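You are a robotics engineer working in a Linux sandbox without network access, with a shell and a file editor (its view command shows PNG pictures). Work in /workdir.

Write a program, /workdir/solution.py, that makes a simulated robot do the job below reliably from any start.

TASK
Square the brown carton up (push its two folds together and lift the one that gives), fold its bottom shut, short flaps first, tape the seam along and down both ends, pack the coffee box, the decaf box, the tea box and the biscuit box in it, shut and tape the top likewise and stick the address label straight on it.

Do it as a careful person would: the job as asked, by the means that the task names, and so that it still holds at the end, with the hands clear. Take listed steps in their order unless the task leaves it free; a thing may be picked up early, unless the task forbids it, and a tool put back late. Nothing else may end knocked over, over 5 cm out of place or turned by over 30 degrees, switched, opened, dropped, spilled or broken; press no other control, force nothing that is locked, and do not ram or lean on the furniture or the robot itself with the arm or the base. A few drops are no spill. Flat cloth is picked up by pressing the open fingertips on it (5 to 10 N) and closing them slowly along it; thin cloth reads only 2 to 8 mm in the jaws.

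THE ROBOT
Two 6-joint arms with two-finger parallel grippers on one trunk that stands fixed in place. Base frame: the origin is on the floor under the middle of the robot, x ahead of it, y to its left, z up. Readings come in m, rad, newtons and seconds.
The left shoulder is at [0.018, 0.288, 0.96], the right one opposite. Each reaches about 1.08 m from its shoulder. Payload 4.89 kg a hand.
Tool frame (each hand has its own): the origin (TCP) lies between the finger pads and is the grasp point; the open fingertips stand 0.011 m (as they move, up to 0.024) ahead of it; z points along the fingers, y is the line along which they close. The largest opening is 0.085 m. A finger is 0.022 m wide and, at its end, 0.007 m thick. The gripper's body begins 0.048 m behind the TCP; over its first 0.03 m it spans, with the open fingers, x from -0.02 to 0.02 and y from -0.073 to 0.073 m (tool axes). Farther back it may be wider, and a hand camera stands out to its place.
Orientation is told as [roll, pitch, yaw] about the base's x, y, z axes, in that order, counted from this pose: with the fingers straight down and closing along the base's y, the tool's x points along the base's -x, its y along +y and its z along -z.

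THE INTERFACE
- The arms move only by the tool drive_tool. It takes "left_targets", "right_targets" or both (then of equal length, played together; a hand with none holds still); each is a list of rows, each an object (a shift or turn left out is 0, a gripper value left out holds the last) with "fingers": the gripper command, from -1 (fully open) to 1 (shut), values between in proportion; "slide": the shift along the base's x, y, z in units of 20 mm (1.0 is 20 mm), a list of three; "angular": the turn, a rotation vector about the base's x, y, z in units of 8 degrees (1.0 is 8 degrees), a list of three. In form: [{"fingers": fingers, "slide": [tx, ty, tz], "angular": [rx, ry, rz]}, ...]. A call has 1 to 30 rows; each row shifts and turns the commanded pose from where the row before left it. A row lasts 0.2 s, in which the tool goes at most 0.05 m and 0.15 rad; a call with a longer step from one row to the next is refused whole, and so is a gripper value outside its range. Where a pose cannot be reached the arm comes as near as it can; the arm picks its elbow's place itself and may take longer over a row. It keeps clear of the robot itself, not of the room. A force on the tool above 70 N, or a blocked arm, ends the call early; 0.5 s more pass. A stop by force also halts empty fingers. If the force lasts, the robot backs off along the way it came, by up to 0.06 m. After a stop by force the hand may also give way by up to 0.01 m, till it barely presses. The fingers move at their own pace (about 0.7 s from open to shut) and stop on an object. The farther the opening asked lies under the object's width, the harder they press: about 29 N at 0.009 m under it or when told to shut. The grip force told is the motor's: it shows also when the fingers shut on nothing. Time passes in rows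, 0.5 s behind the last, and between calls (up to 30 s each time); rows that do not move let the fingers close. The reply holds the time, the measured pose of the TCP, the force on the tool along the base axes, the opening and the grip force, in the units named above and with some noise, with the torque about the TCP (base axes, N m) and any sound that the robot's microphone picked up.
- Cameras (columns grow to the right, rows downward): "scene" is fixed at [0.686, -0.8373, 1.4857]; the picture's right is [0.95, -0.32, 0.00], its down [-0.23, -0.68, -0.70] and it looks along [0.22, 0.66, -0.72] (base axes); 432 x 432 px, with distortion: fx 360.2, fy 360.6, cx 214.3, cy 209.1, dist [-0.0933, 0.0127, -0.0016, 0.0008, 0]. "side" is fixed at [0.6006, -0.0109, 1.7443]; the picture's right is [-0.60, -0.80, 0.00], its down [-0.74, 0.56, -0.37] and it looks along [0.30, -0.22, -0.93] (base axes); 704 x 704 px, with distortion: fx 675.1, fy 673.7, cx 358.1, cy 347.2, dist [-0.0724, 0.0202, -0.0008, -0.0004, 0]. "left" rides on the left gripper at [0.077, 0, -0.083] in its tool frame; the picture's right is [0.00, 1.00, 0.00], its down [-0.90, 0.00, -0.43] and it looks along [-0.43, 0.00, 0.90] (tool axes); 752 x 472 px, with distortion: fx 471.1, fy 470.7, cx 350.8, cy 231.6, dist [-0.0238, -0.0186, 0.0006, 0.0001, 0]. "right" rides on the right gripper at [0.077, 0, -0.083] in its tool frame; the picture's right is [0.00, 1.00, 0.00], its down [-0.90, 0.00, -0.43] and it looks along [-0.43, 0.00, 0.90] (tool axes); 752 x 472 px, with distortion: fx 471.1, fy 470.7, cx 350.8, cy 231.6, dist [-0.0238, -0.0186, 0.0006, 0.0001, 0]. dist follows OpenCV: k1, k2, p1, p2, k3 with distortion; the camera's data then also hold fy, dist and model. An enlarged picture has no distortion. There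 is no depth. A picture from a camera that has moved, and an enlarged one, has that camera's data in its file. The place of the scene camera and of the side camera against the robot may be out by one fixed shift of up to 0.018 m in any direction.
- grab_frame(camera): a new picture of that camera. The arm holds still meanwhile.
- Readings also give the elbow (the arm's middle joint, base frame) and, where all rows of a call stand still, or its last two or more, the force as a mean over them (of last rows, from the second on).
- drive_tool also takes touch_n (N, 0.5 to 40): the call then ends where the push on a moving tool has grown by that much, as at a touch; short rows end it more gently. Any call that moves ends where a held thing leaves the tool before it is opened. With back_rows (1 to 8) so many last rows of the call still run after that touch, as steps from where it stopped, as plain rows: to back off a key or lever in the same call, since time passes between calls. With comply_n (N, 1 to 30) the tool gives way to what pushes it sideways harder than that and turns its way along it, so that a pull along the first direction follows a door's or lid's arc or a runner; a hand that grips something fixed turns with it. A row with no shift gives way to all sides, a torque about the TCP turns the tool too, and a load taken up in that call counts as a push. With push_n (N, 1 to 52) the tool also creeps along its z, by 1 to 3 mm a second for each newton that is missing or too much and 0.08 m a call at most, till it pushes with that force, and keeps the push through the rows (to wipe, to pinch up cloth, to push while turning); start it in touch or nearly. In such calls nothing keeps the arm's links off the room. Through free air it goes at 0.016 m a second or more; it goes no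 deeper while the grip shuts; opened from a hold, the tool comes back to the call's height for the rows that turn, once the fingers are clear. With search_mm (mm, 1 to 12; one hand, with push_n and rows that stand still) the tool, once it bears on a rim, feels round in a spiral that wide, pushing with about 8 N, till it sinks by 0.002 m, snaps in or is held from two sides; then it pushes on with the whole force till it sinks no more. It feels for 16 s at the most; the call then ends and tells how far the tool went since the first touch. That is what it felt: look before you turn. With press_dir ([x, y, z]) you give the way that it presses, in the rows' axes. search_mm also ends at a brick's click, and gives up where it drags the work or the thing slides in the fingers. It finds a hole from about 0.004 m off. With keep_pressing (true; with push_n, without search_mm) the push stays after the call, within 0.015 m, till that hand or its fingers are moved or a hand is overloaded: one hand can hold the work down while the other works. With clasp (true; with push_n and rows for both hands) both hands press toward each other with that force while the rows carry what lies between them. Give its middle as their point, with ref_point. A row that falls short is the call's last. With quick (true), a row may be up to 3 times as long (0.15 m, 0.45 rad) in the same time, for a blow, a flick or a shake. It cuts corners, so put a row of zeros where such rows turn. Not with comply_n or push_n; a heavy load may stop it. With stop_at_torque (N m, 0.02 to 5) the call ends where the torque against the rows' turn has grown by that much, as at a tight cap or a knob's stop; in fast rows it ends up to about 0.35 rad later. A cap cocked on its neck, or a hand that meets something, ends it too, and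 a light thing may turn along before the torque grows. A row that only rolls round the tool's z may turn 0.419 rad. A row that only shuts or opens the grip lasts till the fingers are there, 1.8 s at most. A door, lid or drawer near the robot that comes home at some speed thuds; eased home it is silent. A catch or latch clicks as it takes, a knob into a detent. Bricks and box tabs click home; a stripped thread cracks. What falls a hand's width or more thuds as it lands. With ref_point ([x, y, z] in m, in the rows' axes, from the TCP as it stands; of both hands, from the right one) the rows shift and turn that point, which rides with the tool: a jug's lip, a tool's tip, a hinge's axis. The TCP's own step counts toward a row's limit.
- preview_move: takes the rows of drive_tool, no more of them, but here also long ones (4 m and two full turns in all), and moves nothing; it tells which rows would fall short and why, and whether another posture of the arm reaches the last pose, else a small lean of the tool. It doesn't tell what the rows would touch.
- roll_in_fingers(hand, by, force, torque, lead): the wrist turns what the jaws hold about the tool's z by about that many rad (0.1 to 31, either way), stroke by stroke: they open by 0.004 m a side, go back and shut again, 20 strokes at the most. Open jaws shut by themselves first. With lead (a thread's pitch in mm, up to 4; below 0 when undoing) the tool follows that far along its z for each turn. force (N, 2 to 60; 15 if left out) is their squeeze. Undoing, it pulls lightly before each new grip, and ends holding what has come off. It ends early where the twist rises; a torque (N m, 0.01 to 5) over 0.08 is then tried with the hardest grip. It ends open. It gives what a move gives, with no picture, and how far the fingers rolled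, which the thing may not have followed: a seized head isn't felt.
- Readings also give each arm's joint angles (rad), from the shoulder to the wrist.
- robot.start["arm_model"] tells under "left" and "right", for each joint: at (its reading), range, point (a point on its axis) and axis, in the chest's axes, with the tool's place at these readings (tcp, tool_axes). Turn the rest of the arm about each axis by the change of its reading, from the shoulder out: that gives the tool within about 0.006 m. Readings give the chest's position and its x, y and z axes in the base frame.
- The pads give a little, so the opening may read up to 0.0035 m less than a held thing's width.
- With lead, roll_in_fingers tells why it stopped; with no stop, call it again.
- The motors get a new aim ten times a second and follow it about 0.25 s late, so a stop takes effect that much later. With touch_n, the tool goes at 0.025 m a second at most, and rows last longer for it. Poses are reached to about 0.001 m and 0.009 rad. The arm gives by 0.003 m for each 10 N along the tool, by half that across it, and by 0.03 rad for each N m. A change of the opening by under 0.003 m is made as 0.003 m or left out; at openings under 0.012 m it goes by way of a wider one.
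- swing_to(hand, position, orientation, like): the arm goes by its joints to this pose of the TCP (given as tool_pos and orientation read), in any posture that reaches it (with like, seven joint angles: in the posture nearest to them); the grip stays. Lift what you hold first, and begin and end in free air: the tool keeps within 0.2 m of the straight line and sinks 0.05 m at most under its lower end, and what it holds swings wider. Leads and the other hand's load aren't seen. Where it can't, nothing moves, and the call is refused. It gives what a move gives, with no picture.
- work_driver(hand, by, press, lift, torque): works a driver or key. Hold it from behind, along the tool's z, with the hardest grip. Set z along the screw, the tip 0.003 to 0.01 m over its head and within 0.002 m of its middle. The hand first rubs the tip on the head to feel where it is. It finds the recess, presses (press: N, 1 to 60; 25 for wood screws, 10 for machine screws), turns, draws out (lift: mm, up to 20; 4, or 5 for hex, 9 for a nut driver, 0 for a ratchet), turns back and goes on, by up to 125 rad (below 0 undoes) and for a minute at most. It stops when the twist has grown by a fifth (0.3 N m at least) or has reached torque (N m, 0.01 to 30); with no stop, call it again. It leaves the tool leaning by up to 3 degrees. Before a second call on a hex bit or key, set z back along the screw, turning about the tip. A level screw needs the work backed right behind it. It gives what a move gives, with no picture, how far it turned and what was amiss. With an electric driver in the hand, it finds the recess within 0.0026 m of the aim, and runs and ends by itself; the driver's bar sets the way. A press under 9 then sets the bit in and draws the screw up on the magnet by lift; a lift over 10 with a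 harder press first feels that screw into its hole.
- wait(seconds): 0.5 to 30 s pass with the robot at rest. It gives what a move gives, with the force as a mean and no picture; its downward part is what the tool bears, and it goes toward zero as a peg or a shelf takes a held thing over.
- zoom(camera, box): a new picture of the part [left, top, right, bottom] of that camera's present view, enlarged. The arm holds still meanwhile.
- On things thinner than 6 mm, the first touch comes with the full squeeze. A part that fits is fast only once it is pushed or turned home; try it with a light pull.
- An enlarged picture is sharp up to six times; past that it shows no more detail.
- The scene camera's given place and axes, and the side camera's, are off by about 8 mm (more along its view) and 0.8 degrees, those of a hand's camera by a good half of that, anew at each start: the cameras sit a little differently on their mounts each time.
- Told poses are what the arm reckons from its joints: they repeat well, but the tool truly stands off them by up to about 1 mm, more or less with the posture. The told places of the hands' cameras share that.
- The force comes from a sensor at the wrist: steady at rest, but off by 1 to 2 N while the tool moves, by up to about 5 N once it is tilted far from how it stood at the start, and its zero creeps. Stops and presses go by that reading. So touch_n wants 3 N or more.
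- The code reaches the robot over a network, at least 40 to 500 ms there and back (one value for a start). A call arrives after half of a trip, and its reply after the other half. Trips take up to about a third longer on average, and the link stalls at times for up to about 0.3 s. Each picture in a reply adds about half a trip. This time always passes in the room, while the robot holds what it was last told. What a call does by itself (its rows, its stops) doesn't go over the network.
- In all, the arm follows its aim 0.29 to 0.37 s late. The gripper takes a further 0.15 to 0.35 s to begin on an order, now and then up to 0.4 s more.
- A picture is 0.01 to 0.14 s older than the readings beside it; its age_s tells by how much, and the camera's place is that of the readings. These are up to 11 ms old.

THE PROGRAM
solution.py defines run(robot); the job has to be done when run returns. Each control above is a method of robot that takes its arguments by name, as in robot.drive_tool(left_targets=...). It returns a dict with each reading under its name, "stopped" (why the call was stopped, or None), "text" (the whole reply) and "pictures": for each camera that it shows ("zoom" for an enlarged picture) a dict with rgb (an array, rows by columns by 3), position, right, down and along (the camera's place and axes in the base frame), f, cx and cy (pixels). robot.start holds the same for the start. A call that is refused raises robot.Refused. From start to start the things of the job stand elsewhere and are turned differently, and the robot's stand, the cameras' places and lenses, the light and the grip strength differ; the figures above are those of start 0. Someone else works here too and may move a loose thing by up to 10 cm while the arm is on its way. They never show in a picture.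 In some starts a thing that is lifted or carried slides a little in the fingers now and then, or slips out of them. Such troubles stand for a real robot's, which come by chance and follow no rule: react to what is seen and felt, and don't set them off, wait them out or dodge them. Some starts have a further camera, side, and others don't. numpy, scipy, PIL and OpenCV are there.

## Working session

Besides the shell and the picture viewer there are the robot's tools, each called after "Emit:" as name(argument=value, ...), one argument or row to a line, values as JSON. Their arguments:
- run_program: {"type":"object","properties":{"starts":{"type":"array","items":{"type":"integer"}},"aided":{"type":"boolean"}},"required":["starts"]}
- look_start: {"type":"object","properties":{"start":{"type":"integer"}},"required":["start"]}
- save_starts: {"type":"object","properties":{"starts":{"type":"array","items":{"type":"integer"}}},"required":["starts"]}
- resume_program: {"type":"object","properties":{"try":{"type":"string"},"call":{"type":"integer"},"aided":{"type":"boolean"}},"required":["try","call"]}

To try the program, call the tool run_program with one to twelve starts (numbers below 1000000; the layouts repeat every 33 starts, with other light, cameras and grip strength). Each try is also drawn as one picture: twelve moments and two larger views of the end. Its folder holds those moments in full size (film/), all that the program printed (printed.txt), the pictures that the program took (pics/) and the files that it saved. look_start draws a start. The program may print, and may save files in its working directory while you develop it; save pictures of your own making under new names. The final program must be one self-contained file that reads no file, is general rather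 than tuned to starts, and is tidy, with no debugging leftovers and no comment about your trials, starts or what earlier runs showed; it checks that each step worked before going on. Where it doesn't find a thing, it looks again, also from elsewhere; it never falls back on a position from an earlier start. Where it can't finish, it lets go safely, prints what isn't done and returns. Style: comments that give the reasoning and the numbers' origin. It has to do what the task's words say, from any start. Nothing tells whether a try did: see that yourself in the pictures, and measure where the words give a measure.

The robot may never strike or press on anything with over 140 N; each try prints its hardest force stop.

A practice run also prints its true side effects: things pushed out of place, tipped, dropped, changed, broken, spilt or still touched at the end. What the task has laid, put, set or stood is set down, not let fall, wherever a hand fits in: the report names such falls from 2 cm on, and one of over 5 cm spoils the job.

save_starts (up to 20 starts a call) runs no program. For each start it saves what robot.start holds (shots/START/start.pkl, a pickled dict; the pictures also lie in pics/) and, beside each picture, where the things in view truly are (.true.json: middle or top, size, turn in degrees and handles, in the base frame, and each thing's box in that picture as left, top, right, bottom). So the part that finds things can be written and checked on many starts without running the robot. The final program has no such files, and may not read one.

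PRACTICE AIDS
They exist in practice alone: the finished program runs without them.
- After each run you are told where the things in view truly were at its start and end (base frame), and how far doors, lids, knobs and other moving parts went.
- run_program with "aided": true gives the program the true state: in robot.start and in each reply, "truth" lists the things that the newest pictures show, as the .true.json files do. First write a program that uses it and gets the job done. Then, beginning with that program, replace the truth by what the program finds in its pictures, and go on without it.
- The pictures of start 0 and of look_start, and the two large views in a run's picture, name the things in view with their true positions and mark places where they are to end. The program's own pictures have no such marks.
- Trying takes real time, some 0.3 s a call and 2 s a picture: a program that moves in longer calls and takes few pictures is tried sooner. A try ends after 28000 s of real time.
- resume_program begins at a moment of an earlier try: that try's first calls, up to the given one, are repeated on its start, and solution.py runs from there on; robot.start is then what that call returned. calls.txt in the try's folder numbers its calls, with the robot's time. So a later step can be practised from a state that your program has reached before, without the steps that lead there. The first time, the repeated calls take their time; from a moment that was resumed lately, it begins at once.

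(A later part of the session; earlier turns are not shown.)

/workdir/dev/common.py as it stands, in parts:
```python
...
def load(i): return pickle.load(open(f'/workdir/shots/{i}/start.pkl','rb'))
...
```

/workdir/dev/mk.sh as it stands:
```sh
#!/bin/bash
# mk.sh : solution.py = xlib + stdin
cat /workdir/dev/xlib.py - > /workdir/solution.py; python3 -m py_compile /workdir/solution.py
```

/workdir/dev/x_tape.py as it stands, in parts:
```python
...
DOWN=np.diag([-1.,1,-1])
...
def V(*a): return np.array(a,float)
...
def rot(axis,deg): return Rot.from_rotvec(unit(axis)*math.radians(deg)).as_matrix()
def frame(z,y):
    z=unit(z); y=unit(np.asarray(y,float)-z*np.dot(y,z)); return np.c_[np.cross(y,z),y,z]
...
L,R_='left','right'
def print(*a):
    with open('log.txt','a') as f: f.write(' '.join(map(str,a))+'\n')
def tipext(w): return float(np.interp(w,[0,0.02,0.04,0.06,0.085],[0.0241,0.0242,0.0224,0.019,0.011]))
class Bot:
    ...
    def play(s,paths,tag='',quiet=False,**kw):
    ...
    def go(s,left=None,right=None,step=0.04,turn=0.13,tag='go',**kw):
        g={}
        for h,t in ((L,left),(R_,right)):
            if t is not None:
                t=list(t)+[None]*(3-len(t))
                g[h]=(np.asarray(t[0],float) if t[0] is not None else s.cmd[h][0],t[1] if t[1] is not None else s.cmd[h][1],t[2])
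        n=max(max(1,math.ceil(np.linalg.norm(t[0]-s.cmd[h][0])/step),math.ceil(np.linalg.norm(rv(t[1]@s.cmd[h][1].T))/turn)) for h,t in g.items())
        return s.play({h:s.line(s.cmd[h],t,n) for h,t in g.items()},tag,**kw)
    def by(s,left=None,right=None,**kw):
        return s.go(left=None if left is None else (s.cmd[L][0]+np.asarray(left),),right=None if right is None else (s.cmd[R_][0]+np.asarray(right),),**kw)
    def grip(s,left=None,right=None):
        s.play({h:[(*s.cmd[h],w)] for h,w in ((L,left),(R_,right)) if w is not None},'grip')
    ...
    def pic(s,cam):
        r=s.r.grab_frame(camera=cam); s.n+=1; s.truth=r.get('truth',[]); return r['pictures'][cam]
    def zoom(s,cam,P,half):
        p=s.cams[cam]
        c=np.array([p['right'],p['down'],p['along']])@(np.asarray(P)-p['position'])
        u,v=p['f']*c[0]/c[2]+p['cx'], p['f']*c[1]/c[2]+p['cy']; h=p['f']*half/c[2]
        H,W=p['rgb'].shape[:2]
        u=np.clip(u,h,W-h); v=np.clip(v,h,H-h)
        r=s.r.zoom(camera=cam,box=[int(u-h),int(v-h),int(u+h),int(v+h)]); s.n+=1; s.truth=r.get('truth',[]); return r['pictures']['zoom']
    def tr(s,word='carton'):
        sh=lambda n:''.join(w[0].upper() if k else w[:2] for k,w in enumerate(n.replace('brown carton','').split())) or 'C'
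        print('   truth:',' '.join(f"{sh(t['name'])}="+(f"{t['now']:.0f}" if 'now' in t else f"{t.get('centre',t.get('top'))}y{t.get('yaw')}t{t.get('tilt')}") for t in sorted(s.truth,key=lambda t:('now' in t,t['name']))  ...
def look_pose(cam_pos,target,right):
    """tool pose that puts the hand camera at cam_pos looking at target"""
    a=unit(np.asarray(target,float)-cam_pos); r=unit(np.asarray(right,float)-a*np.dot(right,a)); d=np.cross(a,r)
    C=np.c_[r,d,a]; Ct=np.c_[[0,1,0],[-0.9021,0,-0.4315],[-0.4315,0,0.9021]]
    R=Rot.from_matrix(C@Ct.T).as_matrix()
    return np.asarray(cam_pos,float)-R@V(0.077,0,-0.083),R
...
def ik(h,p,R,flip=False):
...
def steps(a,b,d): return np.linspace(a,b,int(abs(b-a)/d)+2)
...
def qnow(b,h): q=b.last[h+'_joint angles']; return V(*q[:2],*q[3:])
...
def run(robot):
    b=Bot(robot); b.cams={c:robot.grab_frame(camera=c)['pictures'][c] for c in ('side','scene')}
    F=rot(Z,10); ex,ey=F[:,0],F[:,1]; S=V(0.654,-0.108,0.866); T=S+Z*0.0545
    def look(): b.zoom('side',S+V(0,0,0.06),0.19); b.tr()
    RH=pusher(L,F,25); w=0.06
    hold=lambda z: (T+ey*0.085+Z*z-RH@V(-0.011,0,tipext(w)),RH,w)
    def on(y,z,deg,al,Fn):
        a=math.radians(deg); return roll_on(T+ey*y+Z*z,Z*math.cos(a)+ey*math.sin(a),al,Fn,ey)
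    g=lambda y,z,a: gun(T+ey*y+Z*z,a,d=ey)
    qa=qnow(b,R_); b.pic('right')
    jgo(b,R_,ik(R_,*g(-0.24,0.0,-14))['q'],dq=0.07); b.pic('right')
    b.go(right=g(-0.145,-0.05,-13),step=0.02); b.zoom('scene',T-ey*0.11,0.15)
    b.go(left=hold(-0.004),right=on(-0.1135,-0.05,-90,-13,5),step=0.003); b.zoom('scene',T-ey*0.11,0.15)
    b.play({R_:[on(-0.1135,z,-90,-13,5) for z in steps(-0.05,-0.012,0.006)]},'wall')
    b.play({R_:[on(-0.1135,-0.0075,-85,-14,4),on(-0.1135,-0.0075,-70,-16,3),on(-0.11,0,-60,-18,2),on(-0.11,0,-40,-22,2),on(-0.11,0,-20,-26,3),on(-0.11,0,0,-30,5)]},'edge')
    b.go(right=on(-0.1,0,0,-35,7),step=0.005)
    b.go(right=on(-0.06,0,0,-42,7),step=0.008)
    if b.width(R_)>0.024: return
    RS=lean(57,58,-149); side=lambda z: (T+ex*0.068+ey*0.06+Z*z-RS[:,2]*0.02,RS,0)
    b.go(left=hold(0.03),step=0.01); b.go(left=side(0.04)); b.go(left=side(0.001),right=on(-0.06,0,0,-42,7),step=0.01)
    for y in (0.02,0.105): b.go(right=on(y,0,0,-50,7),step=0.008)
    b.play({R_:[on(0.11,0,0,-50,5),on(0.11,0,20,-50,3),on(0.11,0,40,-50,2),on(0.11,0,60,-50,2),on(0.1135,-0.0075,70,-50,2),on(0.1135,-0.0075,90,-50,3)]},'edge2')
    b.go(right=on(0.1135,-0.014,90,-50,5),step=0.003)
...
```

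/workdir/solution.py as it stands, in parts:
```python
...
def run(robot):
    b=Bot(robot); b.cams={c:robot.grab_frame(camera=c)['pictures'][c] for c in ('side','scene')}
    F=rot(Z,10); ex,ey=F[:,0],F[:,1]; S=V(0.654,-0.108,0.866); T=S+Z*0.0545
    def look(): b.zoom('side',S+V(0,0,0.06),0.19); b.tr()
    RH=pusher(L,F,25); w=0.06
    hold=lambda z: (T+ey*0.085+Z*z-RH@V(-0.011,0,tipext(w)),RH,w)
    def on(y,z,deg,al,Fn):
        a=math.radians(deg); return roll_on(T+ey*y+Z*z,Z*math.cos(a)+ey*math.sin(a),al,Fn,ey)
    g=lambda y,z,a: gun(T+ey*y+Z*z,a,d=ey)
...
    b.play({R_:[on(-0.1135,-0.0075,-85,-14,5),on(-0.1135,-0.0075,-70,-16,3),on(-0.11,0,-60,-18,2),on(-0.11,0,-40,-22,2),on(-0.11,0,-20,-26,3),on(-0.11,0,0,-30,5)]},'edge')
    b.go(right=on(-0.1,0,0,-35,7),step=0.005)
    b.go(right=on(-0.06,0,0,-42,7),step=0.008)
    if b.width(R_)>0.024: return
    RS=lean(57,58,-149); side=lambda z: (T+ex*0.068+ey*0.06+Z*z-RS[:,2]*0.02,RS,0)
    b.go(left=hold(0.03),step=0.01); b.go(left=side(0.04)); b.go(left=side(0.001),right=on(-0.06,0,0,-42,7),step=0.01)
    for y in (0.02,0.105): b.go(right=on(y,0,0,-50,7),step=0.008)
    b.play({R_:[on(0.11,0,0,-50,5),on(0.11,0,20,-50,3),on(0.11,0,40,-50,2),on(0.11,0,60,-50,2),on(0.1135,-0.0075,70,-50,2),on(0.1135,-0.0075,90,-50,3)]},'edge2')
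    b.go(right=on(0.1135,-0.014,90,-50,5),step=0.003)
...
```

```bash
cd /workdir; W=170 dev/l 70 | grep -v truth | head -48; python3 dev/mont.py last 4 330 zoom left right
```

```text
/workdir/runs/034_start10/
[2] jgo t=164.3 | R p=[ 0.7856 -0.4561  1.0853] e=[1 0 0] F=[ 0.4 -0.3 -3.6] w=0.022
[3] jgo t=169.0 | R p=[ 0.6902 -0.3311  1.1153] e=[0 0 0] F=[-0.6 -1.3 -5. ] w=0.022
   q [-0.227  0.405  2.19   4.164  1.169  2.896] want [-0.2277  0.4061  2.1919  4.1688  1.1686  2.8972]
[5] go t=171.4 | R p=[ 0.6744 -0.2408  1.066 ] e=[1 0 0] F=[-1.  -0.6 -4.9] w=0.022
[7] go t=174.1 | L p=[ 0.6361 -0.006   0.9372] e=[0 1 8] F=[-2.3  1.  31.9] w=0.0632 | R p=[ 0.6697 -0.2169  1.0657] e=[ 0 -2  0] F=[-0.6 -4.  -5. ] w=0.022
[9] wall t=176.5 | R p=[ 0.6692 -0.2169  1.1033] e=[ 0 -2  0] F=[ 0.7 -3.4 -5.4] w=0.022
[10] edge t=178.4 | R p=[ 0.6576 -0.15    1.1151] e=[ 0 -1  2] F=[-0.6 -1.7 -1.6] w=0.022
     >> ['heard: rip']
[11] go t=180.3 | R p=[ 0.6527 -0.1237  1.1072] e=[ 0 -1  2] F=[-0.5 -1.7  2.3] w=0.022
[12] go t=182.6 | R p=[ 0.6422 -0.0625  1.0948] e=[0 0 1] F=[-0.9 -1.3  0.8] w=0.022
     >> ['heard: rip']
[13] go t=184.5 | L p=[ 0.6348 -0.0064  0.9546] e=[-1  0 -8] F=[ 0.4 -0.3  0.1] w=0.0604
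     >> ['stopped in row 4 (left hand): the held thing left the tool; the commanded pose is now the measured one']
[14] go t=185.4 | L p=[ 0.6367 -0.0062  0.9632] e=[1 0 0] F=[0.6 0.2 0.1] w=0.0604
[15] go t=188.1 | L p=[ 0.7203 -0.0224  0.9714] e=[1 0 0] F=[ 1.   0.3 -0.1] w=0.0
[16] go t=189.6 | L p=[ 0.7208 -0.0222  0.9397] e=[1 1 8] F=[-1.1  2.2 19. ] w=0.0 | R p=[ 0.6419 -0.0625  1.0947] e=[0 0 1] F=[-0.2 -1.1  2.3] w=0.022
[17] go t=192.9 | R p=[0.6235 0.0369 1.0773] e=[-1 -1  1] F=[-1.2 -1.2  2.4] w=0.022
     >> ['heard: rip, rip']
[18] go t=195.8 | R p=[0.609  0.1209 1.0776] e=[-1 -1  1] F=[-0.8 -0.8  0.9] w=0.022
     >> ['heard: rip, rip']
[19] edge2 t=197.7 | R p=[0.6064 0.1363 1.0637] e=[-1  0  0] F=[-1.8  2.9 -4.3] w=0.022
     >> ['heard: rip']
[20] go t=198.8 | R p=[0.6068 0.1348 1.058 ] e=[-1  0  0] F=[-1.8  3.7 -3.8] w=0.022
[21] go t=200.2 | R p=[0.6064 0.1349 1.0423] e=[-1  1  0] F=[-1.3  3.7 -4.3] w=0.022
     >> ['heard: rip']
[22] go t=201.9 | R p=[0.6063 0.1347 1.0173] e=[-1  0  0] F=[-2.2  3.9 -4. ] w=0.022
     >> ['heard: rip']
[24] go t=203.4 | R p=[0.6046 0.1473 1.0186] e=[-1 -1 -1] F=[-1.  -0.4 -5.2] w=0.022
[25] go t=206.3 | R p=[0.6111 0.1086 1.0539] e=[-1  0  0] F=[-0.6 -0.5 -4.9] w=0.022
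[26] go t=207.8 | R p=[0.6135 0.0953 1.0599] e=[-1  0  0] F=[-0.4  0.  -4.8] w=0.022
[27] go t=210.5 | R p=[0.6147 0.0922 1.1549] e=[0 0 0] F=[-1.3 -0.9 -5.3] w=0.022
     >> ['heard: snap']
[28] go t=213.6 | R p=[ 0.6913 -0.3418  1.1854] e=[ 0 -1  0] F=[-0.7 -1.2 -5.3] w=0.022
[30] go t=215.1 | L p=[ 0.7204 -0.0227  0.9915] e=[1 0 0] F=[0.7 0.1 0.2] w=0.0
[31] go t=218.2 | L p=[0.5921 0.0724 1.0228] e=[1 0 0] F=[0.2 0.2 0. ] w=0.0852
[33] jgo t=225.1 | R p=[ 0.7488 -0.512   1.1224] e=[-1  0  0] F=[ 1.   0.  -4.2] w=0.022
[34] jgo t=230.2 | R p=[ 0.6193 -0.5489  1.1504] e=[-2  1  1] F=[ 1.3 -0.4 -4. ] w=0.022
   q [-0.461  0.155  1.384  1.543  1.573 -0.461] want [-0.461  0.162  1.379  1.539  1.573 -0.463]
[36] go t=233.1 | R p=[ 0.7446 -0.5531  0.8031] e=[-1  0  1] F=[ 0.9 -0.7 -4.1] w=0.022
[37] go t=235.8 | R p=[ 0.7444 -0.5531  0.7725] e=[-1  0 10] F=[ 1.4  0.2 -1.9] w=0.022
     >> ['stopped in row 11 (right hand): the force on the tool changed by as much as was asked; the commanded pose now ']
[38] grip t=237.3 | R p=[ 0.7445 -0.5532  0.7726] e=[0 0 0] F=[ 0.3 -0.2  0. ] w=0.06
[39] go t=239.0 | R p=[ 0.7443 -0.5533  0.973 ] e=[0 0 1] F=[ 2.   0.  -0.2] w=0.06
/workdir/runs/034_start10 8
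```

View /workdir/m.png

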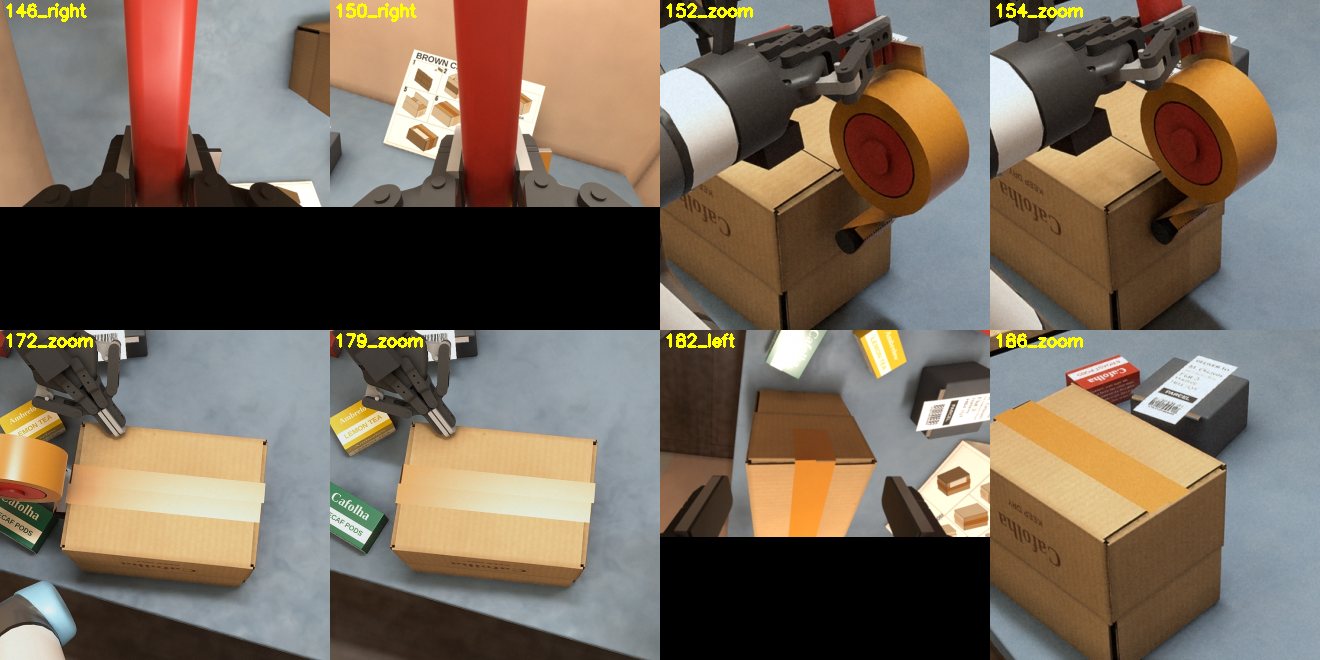

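```bash
cd /workdir
cp solution.py dev/x_tape.py
python3 - <<'EOF'
s=open('/workdir/solution.py').read()
a=s.index("    qa=qnow(b,R_); b.pic('right')"); c=s.index("    b.play({R_:[on(-0.1135,-0.0075,-85")
s=s[:a]+"""    qa=V(-0.461,0.162,1.379,1.539,1.573,-0.463)
    for Fn in (5,6.5,8): b.go(left=hold(-0.003),right=on(-0.1135,-0.05,-90,-13,Fn),step=0.003)
    b.play({R_:[on(-0.1135,z,-90,-13,8) for z in steps(-0.05,-0.014,0.006)]},'wall')
"""+s[c:].replace("on(-0.1135,-0.0075,-85,-14,4)","on(-0.1135,-0.0075,-85,-14,5)")
s=s.replace("b.pic('right')","pass").replace("    look()\n","")
open('/workdir/solution.py','w').write(s)
EOF
grep -E "^1(1[6-9]|20) " runs/034_start10/calls.txt
```

```text
116 169.0 s drive_tool
117 169.1 s grab_frame
118 171.4 s drive_tool
119 171.5 s zoom
120 174.1 s drive_tool
```

Emit:
resume_program(
  try="034_start10",
  call=119,
  aided=true,
)

```text
start 10: the program ran to its end; ended at 240 s after 36 calls; force stops 1, the hardest at 70 N; side effects: none; picture: runs/035_start10/film.png
truly, at the start (base frame, m): brown carton middle [0.668, -0.135, 0.742], turned -81.0 degrees; coffee box middle [0.874, 0.213, 0.761], turned 178.0 degrees; brown carton inside top [0.623, -0.142, 0.818], turned -81.0 degrees; decaf box middle [0.603, 0.089, 0.761], turned -105.0 degrees; tea box middle [0.734, 0.113, 0.76], turned -42.0 degrees; biscuit box middle [0.618, 0.244, 0.759], turned -51.0 degrees; address label middle [0.91, 0.062, 0.815], turned -69.0 degrees; brown carton back wall middle [0.691, -0.284, 0.751], turned to 178.0 degrees (shut 90.0, open 0.0); brown carton right wall middle [0.696, -0.318, 0.744], turned to 2.0 degrees (shut 90.0, open 0.0); brown carton back bottom flap middle [0.603, -0.297, 0.751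], turned to 0.0 degrees (shut 90.0, open 0.0); brown carton right bottom flap middle [0.612, -0.331, 0.744], turned to -0.0 degrees (shut 90.0, open 0.0); brown carton back top flap middle [0.778, -0.27, 0.751], turned to 0.0 degrees (shut 90.0, open 0.0); brown carton front bottom flap middle [0.58, -0.149, 0.742], turned to 0.0 degrees (shut 90.0, open 0.0); brown carton left wall middle [0.662, -0.101, 0.748], turned to 2.0 degrees (shut 90.0, open 0.0); brown carton front top flap middle [0.755, -0.122, 0.742], turned to 0.0 degrees (shut 90.0, open 0.0); brown carton left bottom flap middle [0.578, -0.114, 0.748], turned to 0.0 degrees (shut 90.0, open 0.0)
truly, at the end (base frame, m): brown carton middle [0.592, -0.152, 0.866], turned -87.0 degrees; coffee box middle [0.874, 0.213, 0.761], turned 178.0 degrees; brown carton inside top [0.668, -0.148, 0.911], turned -87.0 degrees; decaf box middle [0.603, 0.089, 0.761], turned -105.0 degrees; tea box middle [0.734, 0.113, 0.76], turned -42.0 degrees; address label middle [0.91, 0.062, 0.815], turned -69.0 degrees; brown carton left bottom flap middle [0.664, -0.078, 0.914], turned to 88.7 degrees (shut 90.0, open 0.0); brown carton left wall middle [0.663, -0.039, 0.866], turned to 87.9 degrees (shut 90.0, open 0.0); brown carton front bottom flap middle [0.622, -0.151, 0.94], turned to 52.8 degrees (shut 90.0, open 0.0); brown carton back bottom flap middle [0.715, -0.152, 0.94], turned to 52.9 degrees (shut 90.0, open 0.0); brown carton left top flap middle [0.663, -0.039, 0.782], turned to 0.0 degrees (shut 90.0, open 0.0); red tape gun middle [0.717, -0.671, 0.789], turned 82.0 degrees; brown carton back wall middle [0.745, -0.15, 0.866], turned to 92.1 degrees (shut 90.0, open 0.0); brown carton right bottom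 flap middle [0.673, -0.225, 0.914], turned to 88.7 degrees (shut 90.0, open 0.0); brown carton front top flap middle [0.592, -0.152, 0.778], turned to 0.3 degrees (shut 90.0, open 0.0); brown carton right wall middle [0.674, -0.263, 0.866], turned to 87.9 degrees (shut 90.0, open 0.0)
truly, parts that move: brown carton back wall turns from 90 (shut) to 0 (open) degrees: 178 at the start, 91.3 to 178 on the way, 92.1 at the end; brown carton right wall turns from 90 (shut) to 0 (open) degrees: 2 at the start, 2 to 88.7 on the way, 87.9 at the end; brown carton back bottom flap turns from 90 (shut) to 0 (open) degrees: 0 at the start, 0 to 90.3 on the way, 52.9 at the end; brown carton right bottom flap turns from 90 (shut) to 0 (open) degrees: -0 at the start, -0 to 90 on the way, 88.7 at the end; brown carton back top flap turns from 90 (shut) to 0 (open) degrees: 0 at the start, 0 to 3.2 on the way, 1.4 at the end; brown carton front bottom flap turns from 90 (shut) to 0 (open) degrees: 0 at the start, 0 to 90.3 on the way, 52.8 at the end; brown carton left wall turns from 90 (shut) to 0 (open) degrees: 2 at the start, 2 to 88.7 on the way, 87.9 at the end; brown carton front top flap turns from 90 (shut) to 0 (open) degrees: 0 at the start, -1.6 to 0.4 on the way, 0.3 at the end
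```

```bash
cd /workdir; W=170 dev/l 70 | grep -v truth | head -12; python3 dev/mont.py last 4 330 zoom left
```

```text
/workdir/runs/035_start10/
[1] go t=174.4 | L p=[ 0.6359 -0.0064  0.9373] e=[0 0 7] F=[-1.1  1.3 30.8] w=0.0632 | R p=[ 0.6699 -0.2171  1.065 ] e=[ 1 -2  0] F=[-0.3 -4.5 -4.3] w=0.022
[2] go t=175.3 | L p=[ 0.6358 -0.006   0.9373] e=[0 1 7] F=[-1.1  2.5 30.7] w=0.0632 | R p=[ 0.6693 -0.2158  1.0654] e=[ 0 -2  0] F=[-0.4 -5.8 -3.1] w=0.022
     >> ['heard: rip']
[3] go t=176.2 | L p=[ 0.6362 -0.0058  0.9372] e=[0 1 7] F=[-1.9  3.4 30.7] w=0.0636 | R p=[ 0.6693 -0.2143  1.0659] e=[ 1 -3  1] F=[ 0.7 -7.  -3. ] w=0.022
[4] wall t=178.5 | R p=[ 0.6692 -0.2132  1.0994] e=[ 0 -2 -2] F=[ 0.  -6.1 -4.8] w=0.022
     >> ['heard: rip']
[5] edge t=180.7 | R p=[ 0.6582 -0.1507  1.1125] e=[ 1 -1 -1] F=[-0.8 -0.7  0.1] w=0.0
     >> ['heard: snap, thud, thud', 'stopped in row 6 (right hand): the held thing left the tool; the commanded pose is now the measured one']
[6] edge t=183.2 | R p=[ 0.6573 -0.1497  1.1134] e=[0 0 0] F=[-1.2 -0.5 -1. ] w=0.0
[7] go t=185.1 | R p=[ 0.6522 -0.1226  1.1061] e=[-1  0  1] F=[-0.4 -1.2 -0.4] w=0.0
[8] go t=187.4 | R p=[ 0.6423 -0.0622  1.0938] e=[0 0 0] F=[-1.1 -0.7 -0.8] w=0.0
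/workdir/runs/035_start10 4
```

View /workdir/m.png

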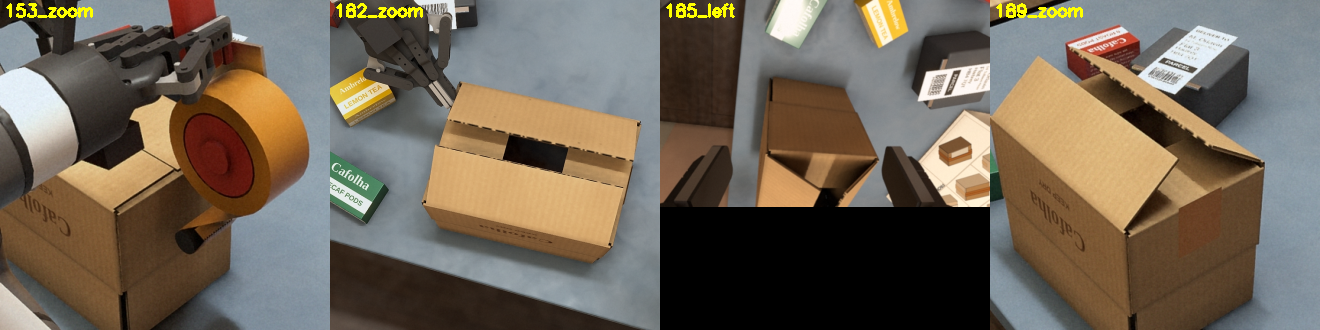

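```bash
cd /workdir
ls runs/035_start10/pics runs/026_start10/pics | grep png | tr '\n' ' '; python3 - <<'EOF'
import cv2,glob,numpy as np
a=cv2.imread(sorted(glob.glob('/workdir/runs/035_start10/pics/*_side.png'))[-1])
f=sorted(glob.glob('/workdir/runs/026_start10/film/*.png')); print(f[-3:])
b=cv2.imread(f[-1]); b=cv2.resize(b,(int(b.shape[1]*704/b.shape[0]),704))
cv2.imwrite('/workdir/m.png',cv2.resize(np.hstack([a,b]),None,fx=0.8,fy=0.8))
EOF
```

```text
144_side.png 150_side.png 151_scene.png 153_zoom.png 154_scene.png 156_zoom.png 157_left.png 158_scene.png 162_scene.png 163_zoom.png 153_zoom.png 154_side.png 155_scene.png 182_zoom.png 185_left.png 189_zoom.png 194_side.png ['/workdir/runs/026_start10/film/09_183s.png', '/workdir/runs/026_start10/film/10_183s.png', '/workdir/runs/026_start10/film/11_183s.png']
```

View /workdir/m.png

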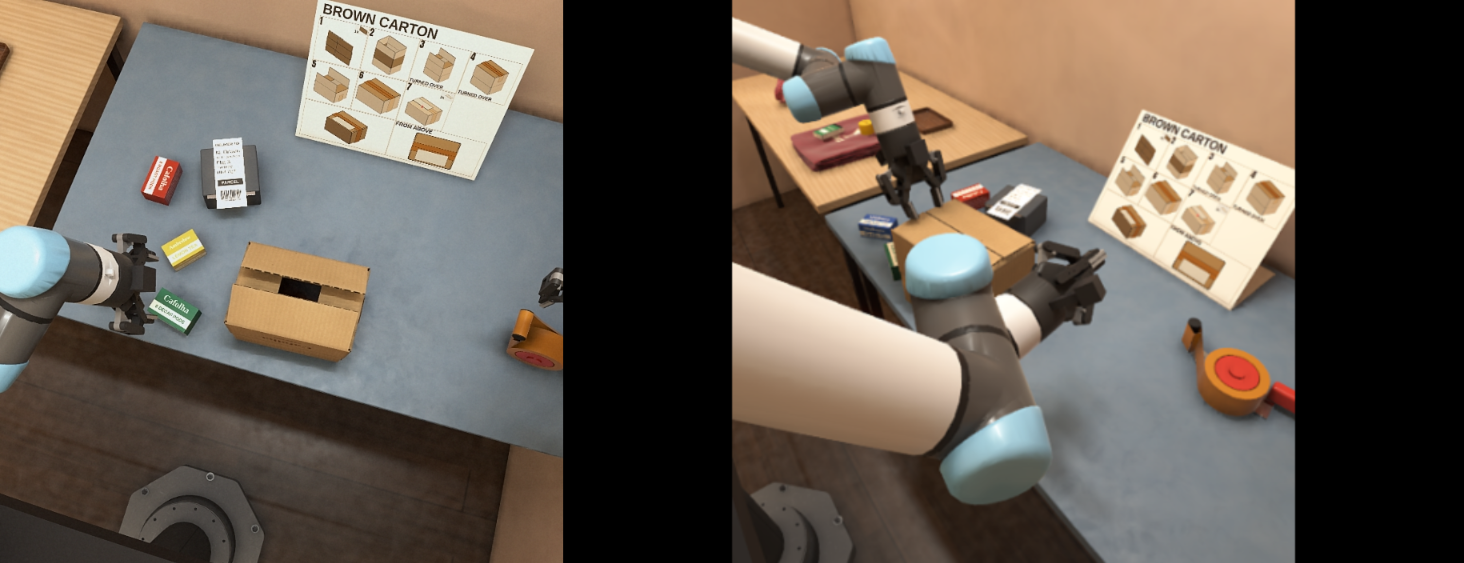

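```bash
cd /workdir
dev/mk.sh <<'EOF'
def run(robot):
    b=Bot(robot); b.cams={c:robot.grab_frame(camera=c)['pictures'][c] for c in ('side','scene')}
    F=rot(Z,9); ex,ey=F[:,0],F[:,1]; M=V(0.668,-0.135,0.75)-ey*0.075
    def look(): b.pic('side'); print([(t['centre'],t['yaw']) for t in b.truth if t['name']=='brown carton'])
    for w,Fn in ((0.085,10),(0.04,10)):
        R=F@DOWN; P=M+Z*(tipext(w)+0.015)
        b.go(right=(P+Z*0.05,R,w)); b.go(right=(P,)); b.go(right=(P-Z*0.03,),touch_n=4,step=0.004)
        b.by(right=-Z*0.003,step=0.003); b.by(right=-ey*0.04,step=0.005); look()
        p,R=b.cmd[R_]; b.go(right=(p,rot(Z,10)@R),turn=0.04); look(); b.by(right=Z*0.05)
    b.go(right=(V(0.6,-0.45,1.05),DOWN))
    G=rot(Z,21); lx,ly=G[:,0],G[:,1]; C=V(0.91,0.062,0.815); E=C-lx*0.08
    p,R=look_pose(E-lx*0.08+ly*0.13+Z*0.06,E+lx*0.02,-lx); 
    R=frame(rot(ly,25)@lx,Z); 
    for s in (1,-1):
        k=ik(L,E,R); print(k['q'],k['w1out'],R[:,0]); R=R@rot(Z,180)
    Ra=min((R,R@rot(Z,180)),key=lambda R:abs(ik(L,E,R)['q'][5]))
    P=E+lx*0.02-Ra[:,2]*0.024
    b.go(left=(P-lx*0.06+Z*0.1,Ra,0.03)); b.go(left=(P-lx*0.05,)); b.pic('left'); b.go(left=(P,),step=0.008); b.pic('left')
    b.grip(left=0); b.pic('left'); b.zoom('scene',C,0.13)
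    for d in (Z*0.01,Z*0.02-lx*0.005,Z*0.03-lx*0.01,Z*0.05,Z*0.05):
        b.by(left=d,step=0.005); b.zoom('scene',C+Z*0.03,0.15); b.tr('label')
    b.pic('left')
EOF
```

```text
(no output)
```

Emit:
run_program(
  starts=[10],
  aided=true,
)

```text
start 10: the program ran to its end; ended at 46 s after 40 calls; force stops 0; side effects: parcel label is still touched; picture: runs/036_start10/film.png
truly, at the start (base frame, m): brown carton middle [0.668, -0.135, 0.742], turned -81.0 degrees; coffee box middle [0.874, 0.213, 0.761], turned 178.0 degrees; brown carton inside top [0.623, -0.142, 0.818], turned -81.0 degrees; decaf box middle [0.603, 0.089, 0.761], turned -105.0 degrees; tea box middle [0.734, 0.113, 0.76], turned -42.0 degrees; biscuit box middle [0.618, 0.244, 0.759], turned -51.0 degrees; address label middle [0.91, 0.062, 0.815], turned -69.0 degrees; brown carton back wall middle [0.691, -0.284, 0.751], turned to 178.0 degrees (shut 90.0, open 0.0); brown carton right wall middle [0.696, -0.318, 0.744], turned to 2.0 degrees (shut 90.0, open 0.0); brown carton back bottom flap middle [0.603, -0.297, 0.751], turned to 0.0 degrees (shut 90.0, open 0.0); brown carton right bottom flap middle [0.612, -0.331, 0.744], turned to -0.0 degrees (shut 90.0, open 0.0); brown carton back top flap middle [0.778, -0.27, 0.751], turned to 0.0 degrees (shut 90.0, open 0.0); brown carton front bottom flap middle [0.58, -0.149, 0.742], turned to 0.0 degrees (shut 90.0, open 0.0); brown carton left wall middle [0.662, -0.101, 0.748], turned to 2.0 degrees (shut 90.0, open 0.0); brown carton front top flap middle [0.755, -0.122, 0.742], turned to 0.0 degrees (shut 90.0, open 0.0); brown carton left bottom flap middle [0.578, -0.114, 0.748], turned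 to 0.0 degrees (shut 90.0, open 0.0)
truly, at the end (base frame, m): coffee box middle [0.874, 0.213, 0.761], turned 178.0 degrees; brown carton inside top [0.632, -0.208, 0.818], turned -79.0 degrees; decaf box middle [0.646, 0.103, 0.761], turned -102.0 degrees; tea box middle [0.734, 0.113, 0.76], turned -42.0 degrees; biscuit box middle [0.618, 0.244, 0.759], turned -51.0 degrees; address label middle [0.867, 0.045, 0.922], turned -69.0 degrees; label feeder middle [0.912, 0.063, 0.777], turned -69.0 degrees; brown carton left top flap middle [0.753, -0.149, 0.748], turned to 0.0 degrees (shut 90.0, open 0.0); brown carton back bottom flap middle [0.617, -0.364, 0.751], turned to 0.0 degrees (shut 90.0, open 0.0); brown carton front top flap middle [0.763, -0.183, 0.742], turned to 0.0 degrees (shut 90.0, open 0.0); brown carton back wall middle [0.704, -0.347, 0.751], turned to 178.0 degrees (shut 90.0, open 0.0); brown carton left wall middle [0.669, -0.165, 0.748], turned to 2.0 degrees (shut 90.0, open 0.0); red tape gun middle [0.801, -0.546, 0.769], turned -10.0 degrees; brown carton back top flap middle [0.792, -0.33, 0.751], turned to 0.0 degrees (shut 90.0, open 0.0); brown carton front bottom flap middle [0.589, -0.217, 0.742], turned to 0.0 degrees (shut 90.0, open 0.0); brown carton left bottom flap middle [0.586, -0.182, 0.748], turned to 0.0 degrees (shut 90.0, open 0.0)
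truly, parts that move: brown carton back wall turns from 90 (shut) to 0 (open) degrees: 178 at the start, 178 to 178 on the way, 178 at the end; brown carton right wall turns from 90 (shut) to 0 (open) degrees: 2 at the start, 2 to 2 on the way, 2 at the end; brown carton back bottom flap turns from 90 (shut) to 0 (open) degrees: 0 at the start, 0 to 0 on the way, 0 at the end; brown carton right bottom flap turns from 90 (shut) to 0 (open) degrees: -0 at the start, -0 to -0 on the way, -0 at the end; brown carton back top flap turns from 90 (shut) to 0 (open) degrees: 0 at the start, 0 to 0 on the way, 0 at the end; brown carton front bottom flap turns from 90 (shut) to 0 (open) degrees: 0 at the start, 0 to 0 on the way, 0 at the end; brown carton left wall turns from 90 (shut) to 0 (open) degrees: 2 at the start, 2 to 2 on the way, 2 at the end; brown carton front top flap turns from 90 (shut) to 0 (open) degrees: 0 at the start, 0 to 0 on the way, 0 at the end
```

```bash
cd /workdir; W=170 dev/l 70 ; python3 dev/mont.py last 4 360 zoom left
```

```text
/workdir/runs/036_start10/
[1] go t=2.2 | R p=[ 0.68   -0.2082  0.8258] e=[0 1 0] F=[ 1.1 -0.5  0.3] w=0.0852
[2] go t=3.3 | R p=[ 0.6799 -0.2087  0.776 ] e=[0 0 0] F=[ 2.1 -0.8 -0.6] w=0.0852
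[3] go t=5.0 | R p=[ 0.6801 -0.2087  0.7633] e=[ 0  0 17] F=[ 2.  -0.8  0. ] w=0.0852
     >> ['stopped in row 5 (right hand): the force on the tool changed by as much as was asked; the commanded pose now l']
[4] go t=6.1 | R p=[ 0.6801 -0.2088  0.763 ] e=[0 0 3] F=[ 0.3 -0.8  5.9] w=0.0856
[5] go t=8.6 | R p=[ 0.6865 -0.2472  0.7629] e=[0 1 3] F=[1.1 2.2 4.8] w=0.086
[([0.673, -0.169, 0.742], -81.0)]
[7] go t=10.5 | R p=[ 0.6863 -0.248   0.7631] e=[0 0 3] F=[-0.9 -0.7  5.3] w=0.0856
[([0.67, -0.17, 0.742], -79.0)]
[9] go t=11.7 | R p=[ 0.6858 -0.2486  0.8102] e=[-1  0  0] F=[ 0.9 -0.8 -0.6] w=0.0852
[10] go t=13.4 | R p=[ 0.6793 -0.2091  0.8377] e=[0 0 0] F=[ 1.4 -1.1 -0.5] w=0.0404
[11] go t=14.5 | R p=[ 0.6793 -0.2091  0.7873] e=[0 0 0] F=[ 1.3 -0.2 -0.1] w=0.0404
[12] go t=16.2 | R p=[ 0.6793 -0.2093  0.7751] e=[ 0  0 18] F=[ 1.  -0.3  0.2] w=0.0404
     >> ['stopped in row 5 (right hand): the force on the tool changed by as much as was asked; the commanded pose now l']
[13] go t=17.3 | R p=[ 0.6793 -0.2093  0.7748] e=[0 0 3] F=[-0.7 -0.6  5.8] w=0.0404
[14] go t=19.8 | R p=[ 0.6862 -0.2474  0.7745] e=[1 1 2] F=[1.  1.4 4.2] w=0.0408
[([0.676, -0.2, 0.742], -79.0)]
[16] go t=21.7 | R p=[ 0.6864 -0.2483  0.7746] e=[1 1 2] F=[0.1 0.  5.9] w=0.0408
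[([0.676, -0.2, 0.742], -79.0)]
[18] go t=22.9 | R p=[ 0.6856 -0.2491  0.8222] e=[0 0 0] F=[ 1.3  0.3 -0.5] w=0.0404
[19] go t=25.3 | R p=[ 0.6004 -0.4496  1.0499] e=[0 0 0] F=[ 1.  -0.7 -0.7] w=0.0404
[ 0.5011  1.1868  1.1915  3.3243  2.3341 -1.1084] [0.6403 0.0942 0.8362] [-0.3584  0.9336 -0.    ]
[0.5011 1.1868 1.1915 3.3243 2.3341 2.0332] [0.6403 0.0942 0.8362] [ 0.3584 -0.9336  0.    ]
[20] go t=28.6 | L p=[0.7777 0.0117 0.9243] e=[ 0  0 -1] F=[-0.2 -1.6  0.4] w=0.0304
[21] go t=29.8 | L p=[0.7873 0.0158 0.8259] e=[0 1 1] F=[-0.1 -1.8  0.4] w=0.0304
     >> ['the left forearm leant on something, up to 7 N']
[23] go t=32.1 | L p=[0.8344 0.0327 0.8271] e=[1 0 2] F=[-0.1 -1.7 -0.3] w=0.0304
     >> ['the left forearm leant on something, up to 16 N']
[25] grip t=33.8 | L p=[0.8354 0.034  0.8289] e=[2 1 4] F=[ 1.7 -1.6  4.1] w=0.0004
     >> ['the left forearm leant on something, up to 15 N']
[28] go t=35.4 | L p=[0.8342 0.0342 0.8344] e=[ 1  1 -1] F=[-0.5 -1.7  0.2] w=0.0004
     >> ['the left forearm leant on something, up to 14 N']
   truth: adL=[0.909, 0.062, 0.825]y-69.0t0 laF=[0.912, 0.063, 0.777]y-69.0t0
[30] go t=37.2 | L p=[0.8296 0.0319 0.8543] e=[ 1  1 -1] F=[ 0.2 -2.1 -0.4] w=0.0004
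   truth: adL=[0.904, 0.059, 0.834]y-69.0t15 laF=[0.912, 0.063, 0.777]y-69.0t0
[32] go t=39.5 | L p=[0.8206 0.0276 0.8847] e=[1 0 0] F=[ 0.5 -2.4 -0.8] w=0.0004
   truth: adL=[0.89, 0.054, 0.85]y-69.0t30 laF=[0.912, 0.063, 0.777]y-69.0t0
[34] go t=42.6 | L p=[0.8205 0.0277 0.9342] e=[ 1  0 -1] F=[-0.9 -2.7 -0.5] w=0.0004
   truth: adL=[0.87, 0.046, 0.875]y-69.0t56 laF=[0.912, 0.063, 0.777]y-69.0t0
[36] go t=45.6 | L p=[0.8206 0.0277 0.9842] e=[ 1  0 -1] F=[ 0.2 -2.  -0.4] w=0.0004
   truth: adL=[0.867, 0.045, 0.922]y-69.0t60 laF=[0.912, 0.063, 0.777]y-69.0t0
/workdir/runs/036_start10 10
```

View /workdir/m.png

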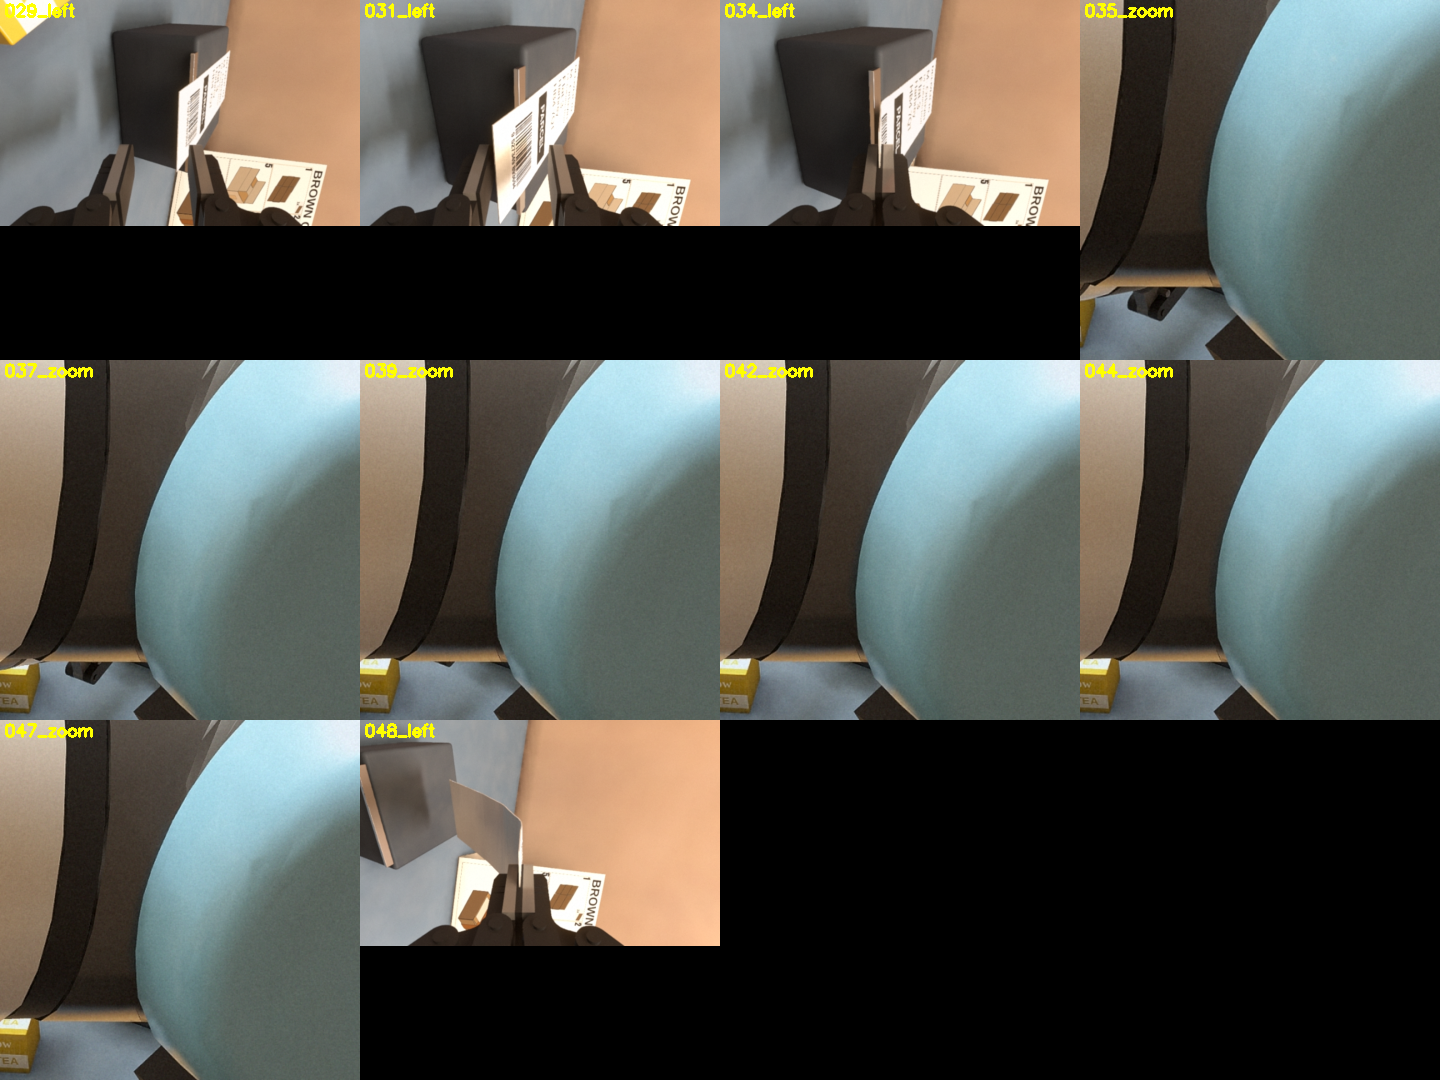

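```bash
cd /workdir
cat dev/layouts.py | head -40; python3 -c "
import pickle;d=pickle.load(open('dev/layouts.pkl','rb'));print(type(d),len(d));print(d[0] if isinstance(d,list) else list(d.items())[0])" | cut -c1-900
```

```text
import sys; sys.path.insert(0,'/workdir/dev')
from common import *
out={}
tiles=[]
for i in range(33):
    s=load(i); T=truth(i); p=s['pictures']['side']
    im=topview(p,0.74,0.35,1.35,-0.9,0.6,0.005)
    f=im.astype(float); blue=(f[...,2]>f[...,0]*1.02)&(f.sum(2)>120)
    prof=blue.sum(1); rows=np.where(prof>0.35*prof.max())[0]
    edge=1.35-rows.max()*0.005
    d=dict(edge=round(edge,3))
    for n,t in T.items():
        if 'size' in t and 'centre' in t: d[n]=(t['centre'][0],t['centre'][1],t['yaw'])
    out[i]=d
    im=im.copy(); cv2.putText(im,f'{i} e{edge:.2f}',(2,195),0,0.45,(255,255,0),1); cv2.line(im,(0,rows.max()),(20,rows.max()),(255,0,0),1)
    tiles.append(im[:200,:300])
pickle.dump(out,open('/workdir/dev/layouts.pkl','wb'))
for i,d in out.items():
    e=d['edge']; g=lambda n:('(%3d,%4d,%4d)'%((d[n][0]-e)*1000,d[n][1]*1000,d[n][2]) if n in d else '   none       ')
    print(i,e,'C',g('brown carton'),'G',g('red tape gun'),'L',g('address label'),'B',' '.join('(%d,%d)'%((d[n][0]-e)*100,d[n][1]*100) for n in d if n.endswith('box')))
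tiles+= [np.zeros_like(tiles[0])]*2
save(np.vstack([np.hstack(tiles[k*5:k*5+5]) for k in range(7)]))
<class 'dict'> 33
(0, {'edge': np.float64(0.63), 'brown carton': (0.836, -0.292, -63.0), 'coffee box': (0.737, -0.089, 99.0), 'decaf box': (0.922, 0.162, 30.0), 'tea box': (0.834, -0.088, -24.0), 'biscuit box': (0.715, 0.05, 2.0), 'address label': (1.008, -0.134, -95.0)})
```

```bash
cd /workdir; python3 dev/layouts.py | cut -c1-150; python3 -c "
import cv2;im=cv2.imread('/workdir/m.png');print(im.shape)"
```

```text
0 0.63 C (205,-292, -63) G    none        L (378,-134, -95) B (10,-8) (29,16) (20,-8) (8,5)
1 0.48 C (225, -86, -94) G    none        L (413,  75,-101) B (7,19) (16,32) (17,10) (29,20)
2 0.575 C (184,-152, -94) G    none        L (368,  42, -84) B (9,13) (8,27) (20,21) (20,5)
3 0.485 C (202,-210, -91) G (210,-558,   3) L (380, -33,-114) B (28,21) (5,7) (6,-3) (24,4)
4 0.595 C (165,-219, -75) G (202,-607,  -2) L (392,  -8, -80) B (9,-5) (9,4) (23,1) (36,15)
5 0.53 C (197, -55, -97) G    none        L (386, 122, -81) B (10,32) (20,15) (8,12) (22,30)
6 0.63 C (117,-163, -94) G    none        L (330,  57,-103) B (7,7) (42,19) (10,26) (19,15)
7 0.58 C (115,-295, -66) G (224,-642,  20) L (345, -34, -92) B (9,-8) (23,-7) (35,-20) (18,8)
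8 0.59 C (166,-195, -94) G    none        L (331, -10,-105) B (30,17) (16,23) (18,-1) (7,15)
9 0.585 C (192,-192, -75) G    none        L (406,  25,-108) B (9,7) (12,20) (22,3) (27,12)
10 0.535 C (133,-135, -81) G    none        L (375,  62, -69) B (33,21) (6,8) (19,11) (8,24)
11 0.405 C (376,-275,-101) G    none        L (517, -27, -69) B (25,-4) (32,20) (25,5) (35,-6)
12 0.595 C (130,-104, -15) G    none        L (342, 258,-105) B (8,12) (11,23) (26,9) (15,34)
13 0.635 C (168,-213, -64) G    none        L (383,  53,-107) B (7,5) (9,14) (22,1) (23,14)
14 0.58 C (209,-194,-112) G    none        L (409,  -8, -93) B (22,0) (6,14) (41,13) (17,12)
15 0.585 C (185,-205, -90) G    none        L (348,  20, -90) B (17,2) (5,18) (17,13) (36,-10)
16 0.53 C (215,-196, -99) G    none        L (365,  98,-117) B (10,10) (11,30) (21,5) (25,26)
17 0.635 C (145,-151,-103) G    none        L (284, 127, -77) B (10,6) (12,19) (19,32) (30,30)
18 0.53 C (276,-140, -63) G (225,-525, -16) L (388, 109, -92) B (6,1) (10,26) (16,7) (27,15)
19 0.635 C (217,-135, -96) G (225,-539,  10) L (351, 119, -87) B (7,5) (6,21) (20,11) (22,24)
20 0.585 C (207,-110, -90) G    none        L (348, 120, -90) B (18,7) (5,26) (19,19) (30,24)
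21 0.64 C (214,-189,-129) G    none        L (360,  39,-109) B (19,3) (5,3) (36,19) (20,21)
22 0.38 C (398,-114, -75) G    none        L (575, 156,-105) B (31,35) (30,19) (32,8) (43,16)
23 0.58 C (190,-205, -90) G (209,-606,  10) L (353,  20, -90) B (8,0) (11,11) (20,-3) (24,14)
24 0.505 C (165,-155, -90) G    none        L (327,  70, -90) B (5,4) (5,19) (18,2) (21,17)
25 0.58 C (166,-197, -85) G    none        L (346,  67, -89) B (6,0) (6,16) (22,4) (24,18)
26 0.49 C (117,-280, -84) G    none        L (387, -60,-111) B (13,-9) (14,5) (20,16) (39,5)
27 0.525 C (202,-142, -78) G (225,-484,  17) L (403, 121, -88) B (15,9) (8,23) (26,19) (15,32)
28 0.59 C (160,-149, -90) G    none        L (376,  36, -73) B (11,28) (14,6) (31,18) (22,16)
29 0.685 C (155,-305, -94) G    none        L (355,  55, -69) B (17,5) (6,17) (18,-6) (7,-8)
30 0.525 C (221,-149, -93) G    none        L (365, 166, -76) B (6,3) (10,26) (18,8) (22,23)
31 0.545 C (149,-137, -59) G (290,-476,   6) L (326, 167,-101) B (7,7) (19,12) (38,2) (10,25)
32 0.635 C ( 88,-235, -79) G    none        L (401, -46,-111) B (28,7) (9,10) (26,-8) (9,-4)
(1400, 1500, 3)
```

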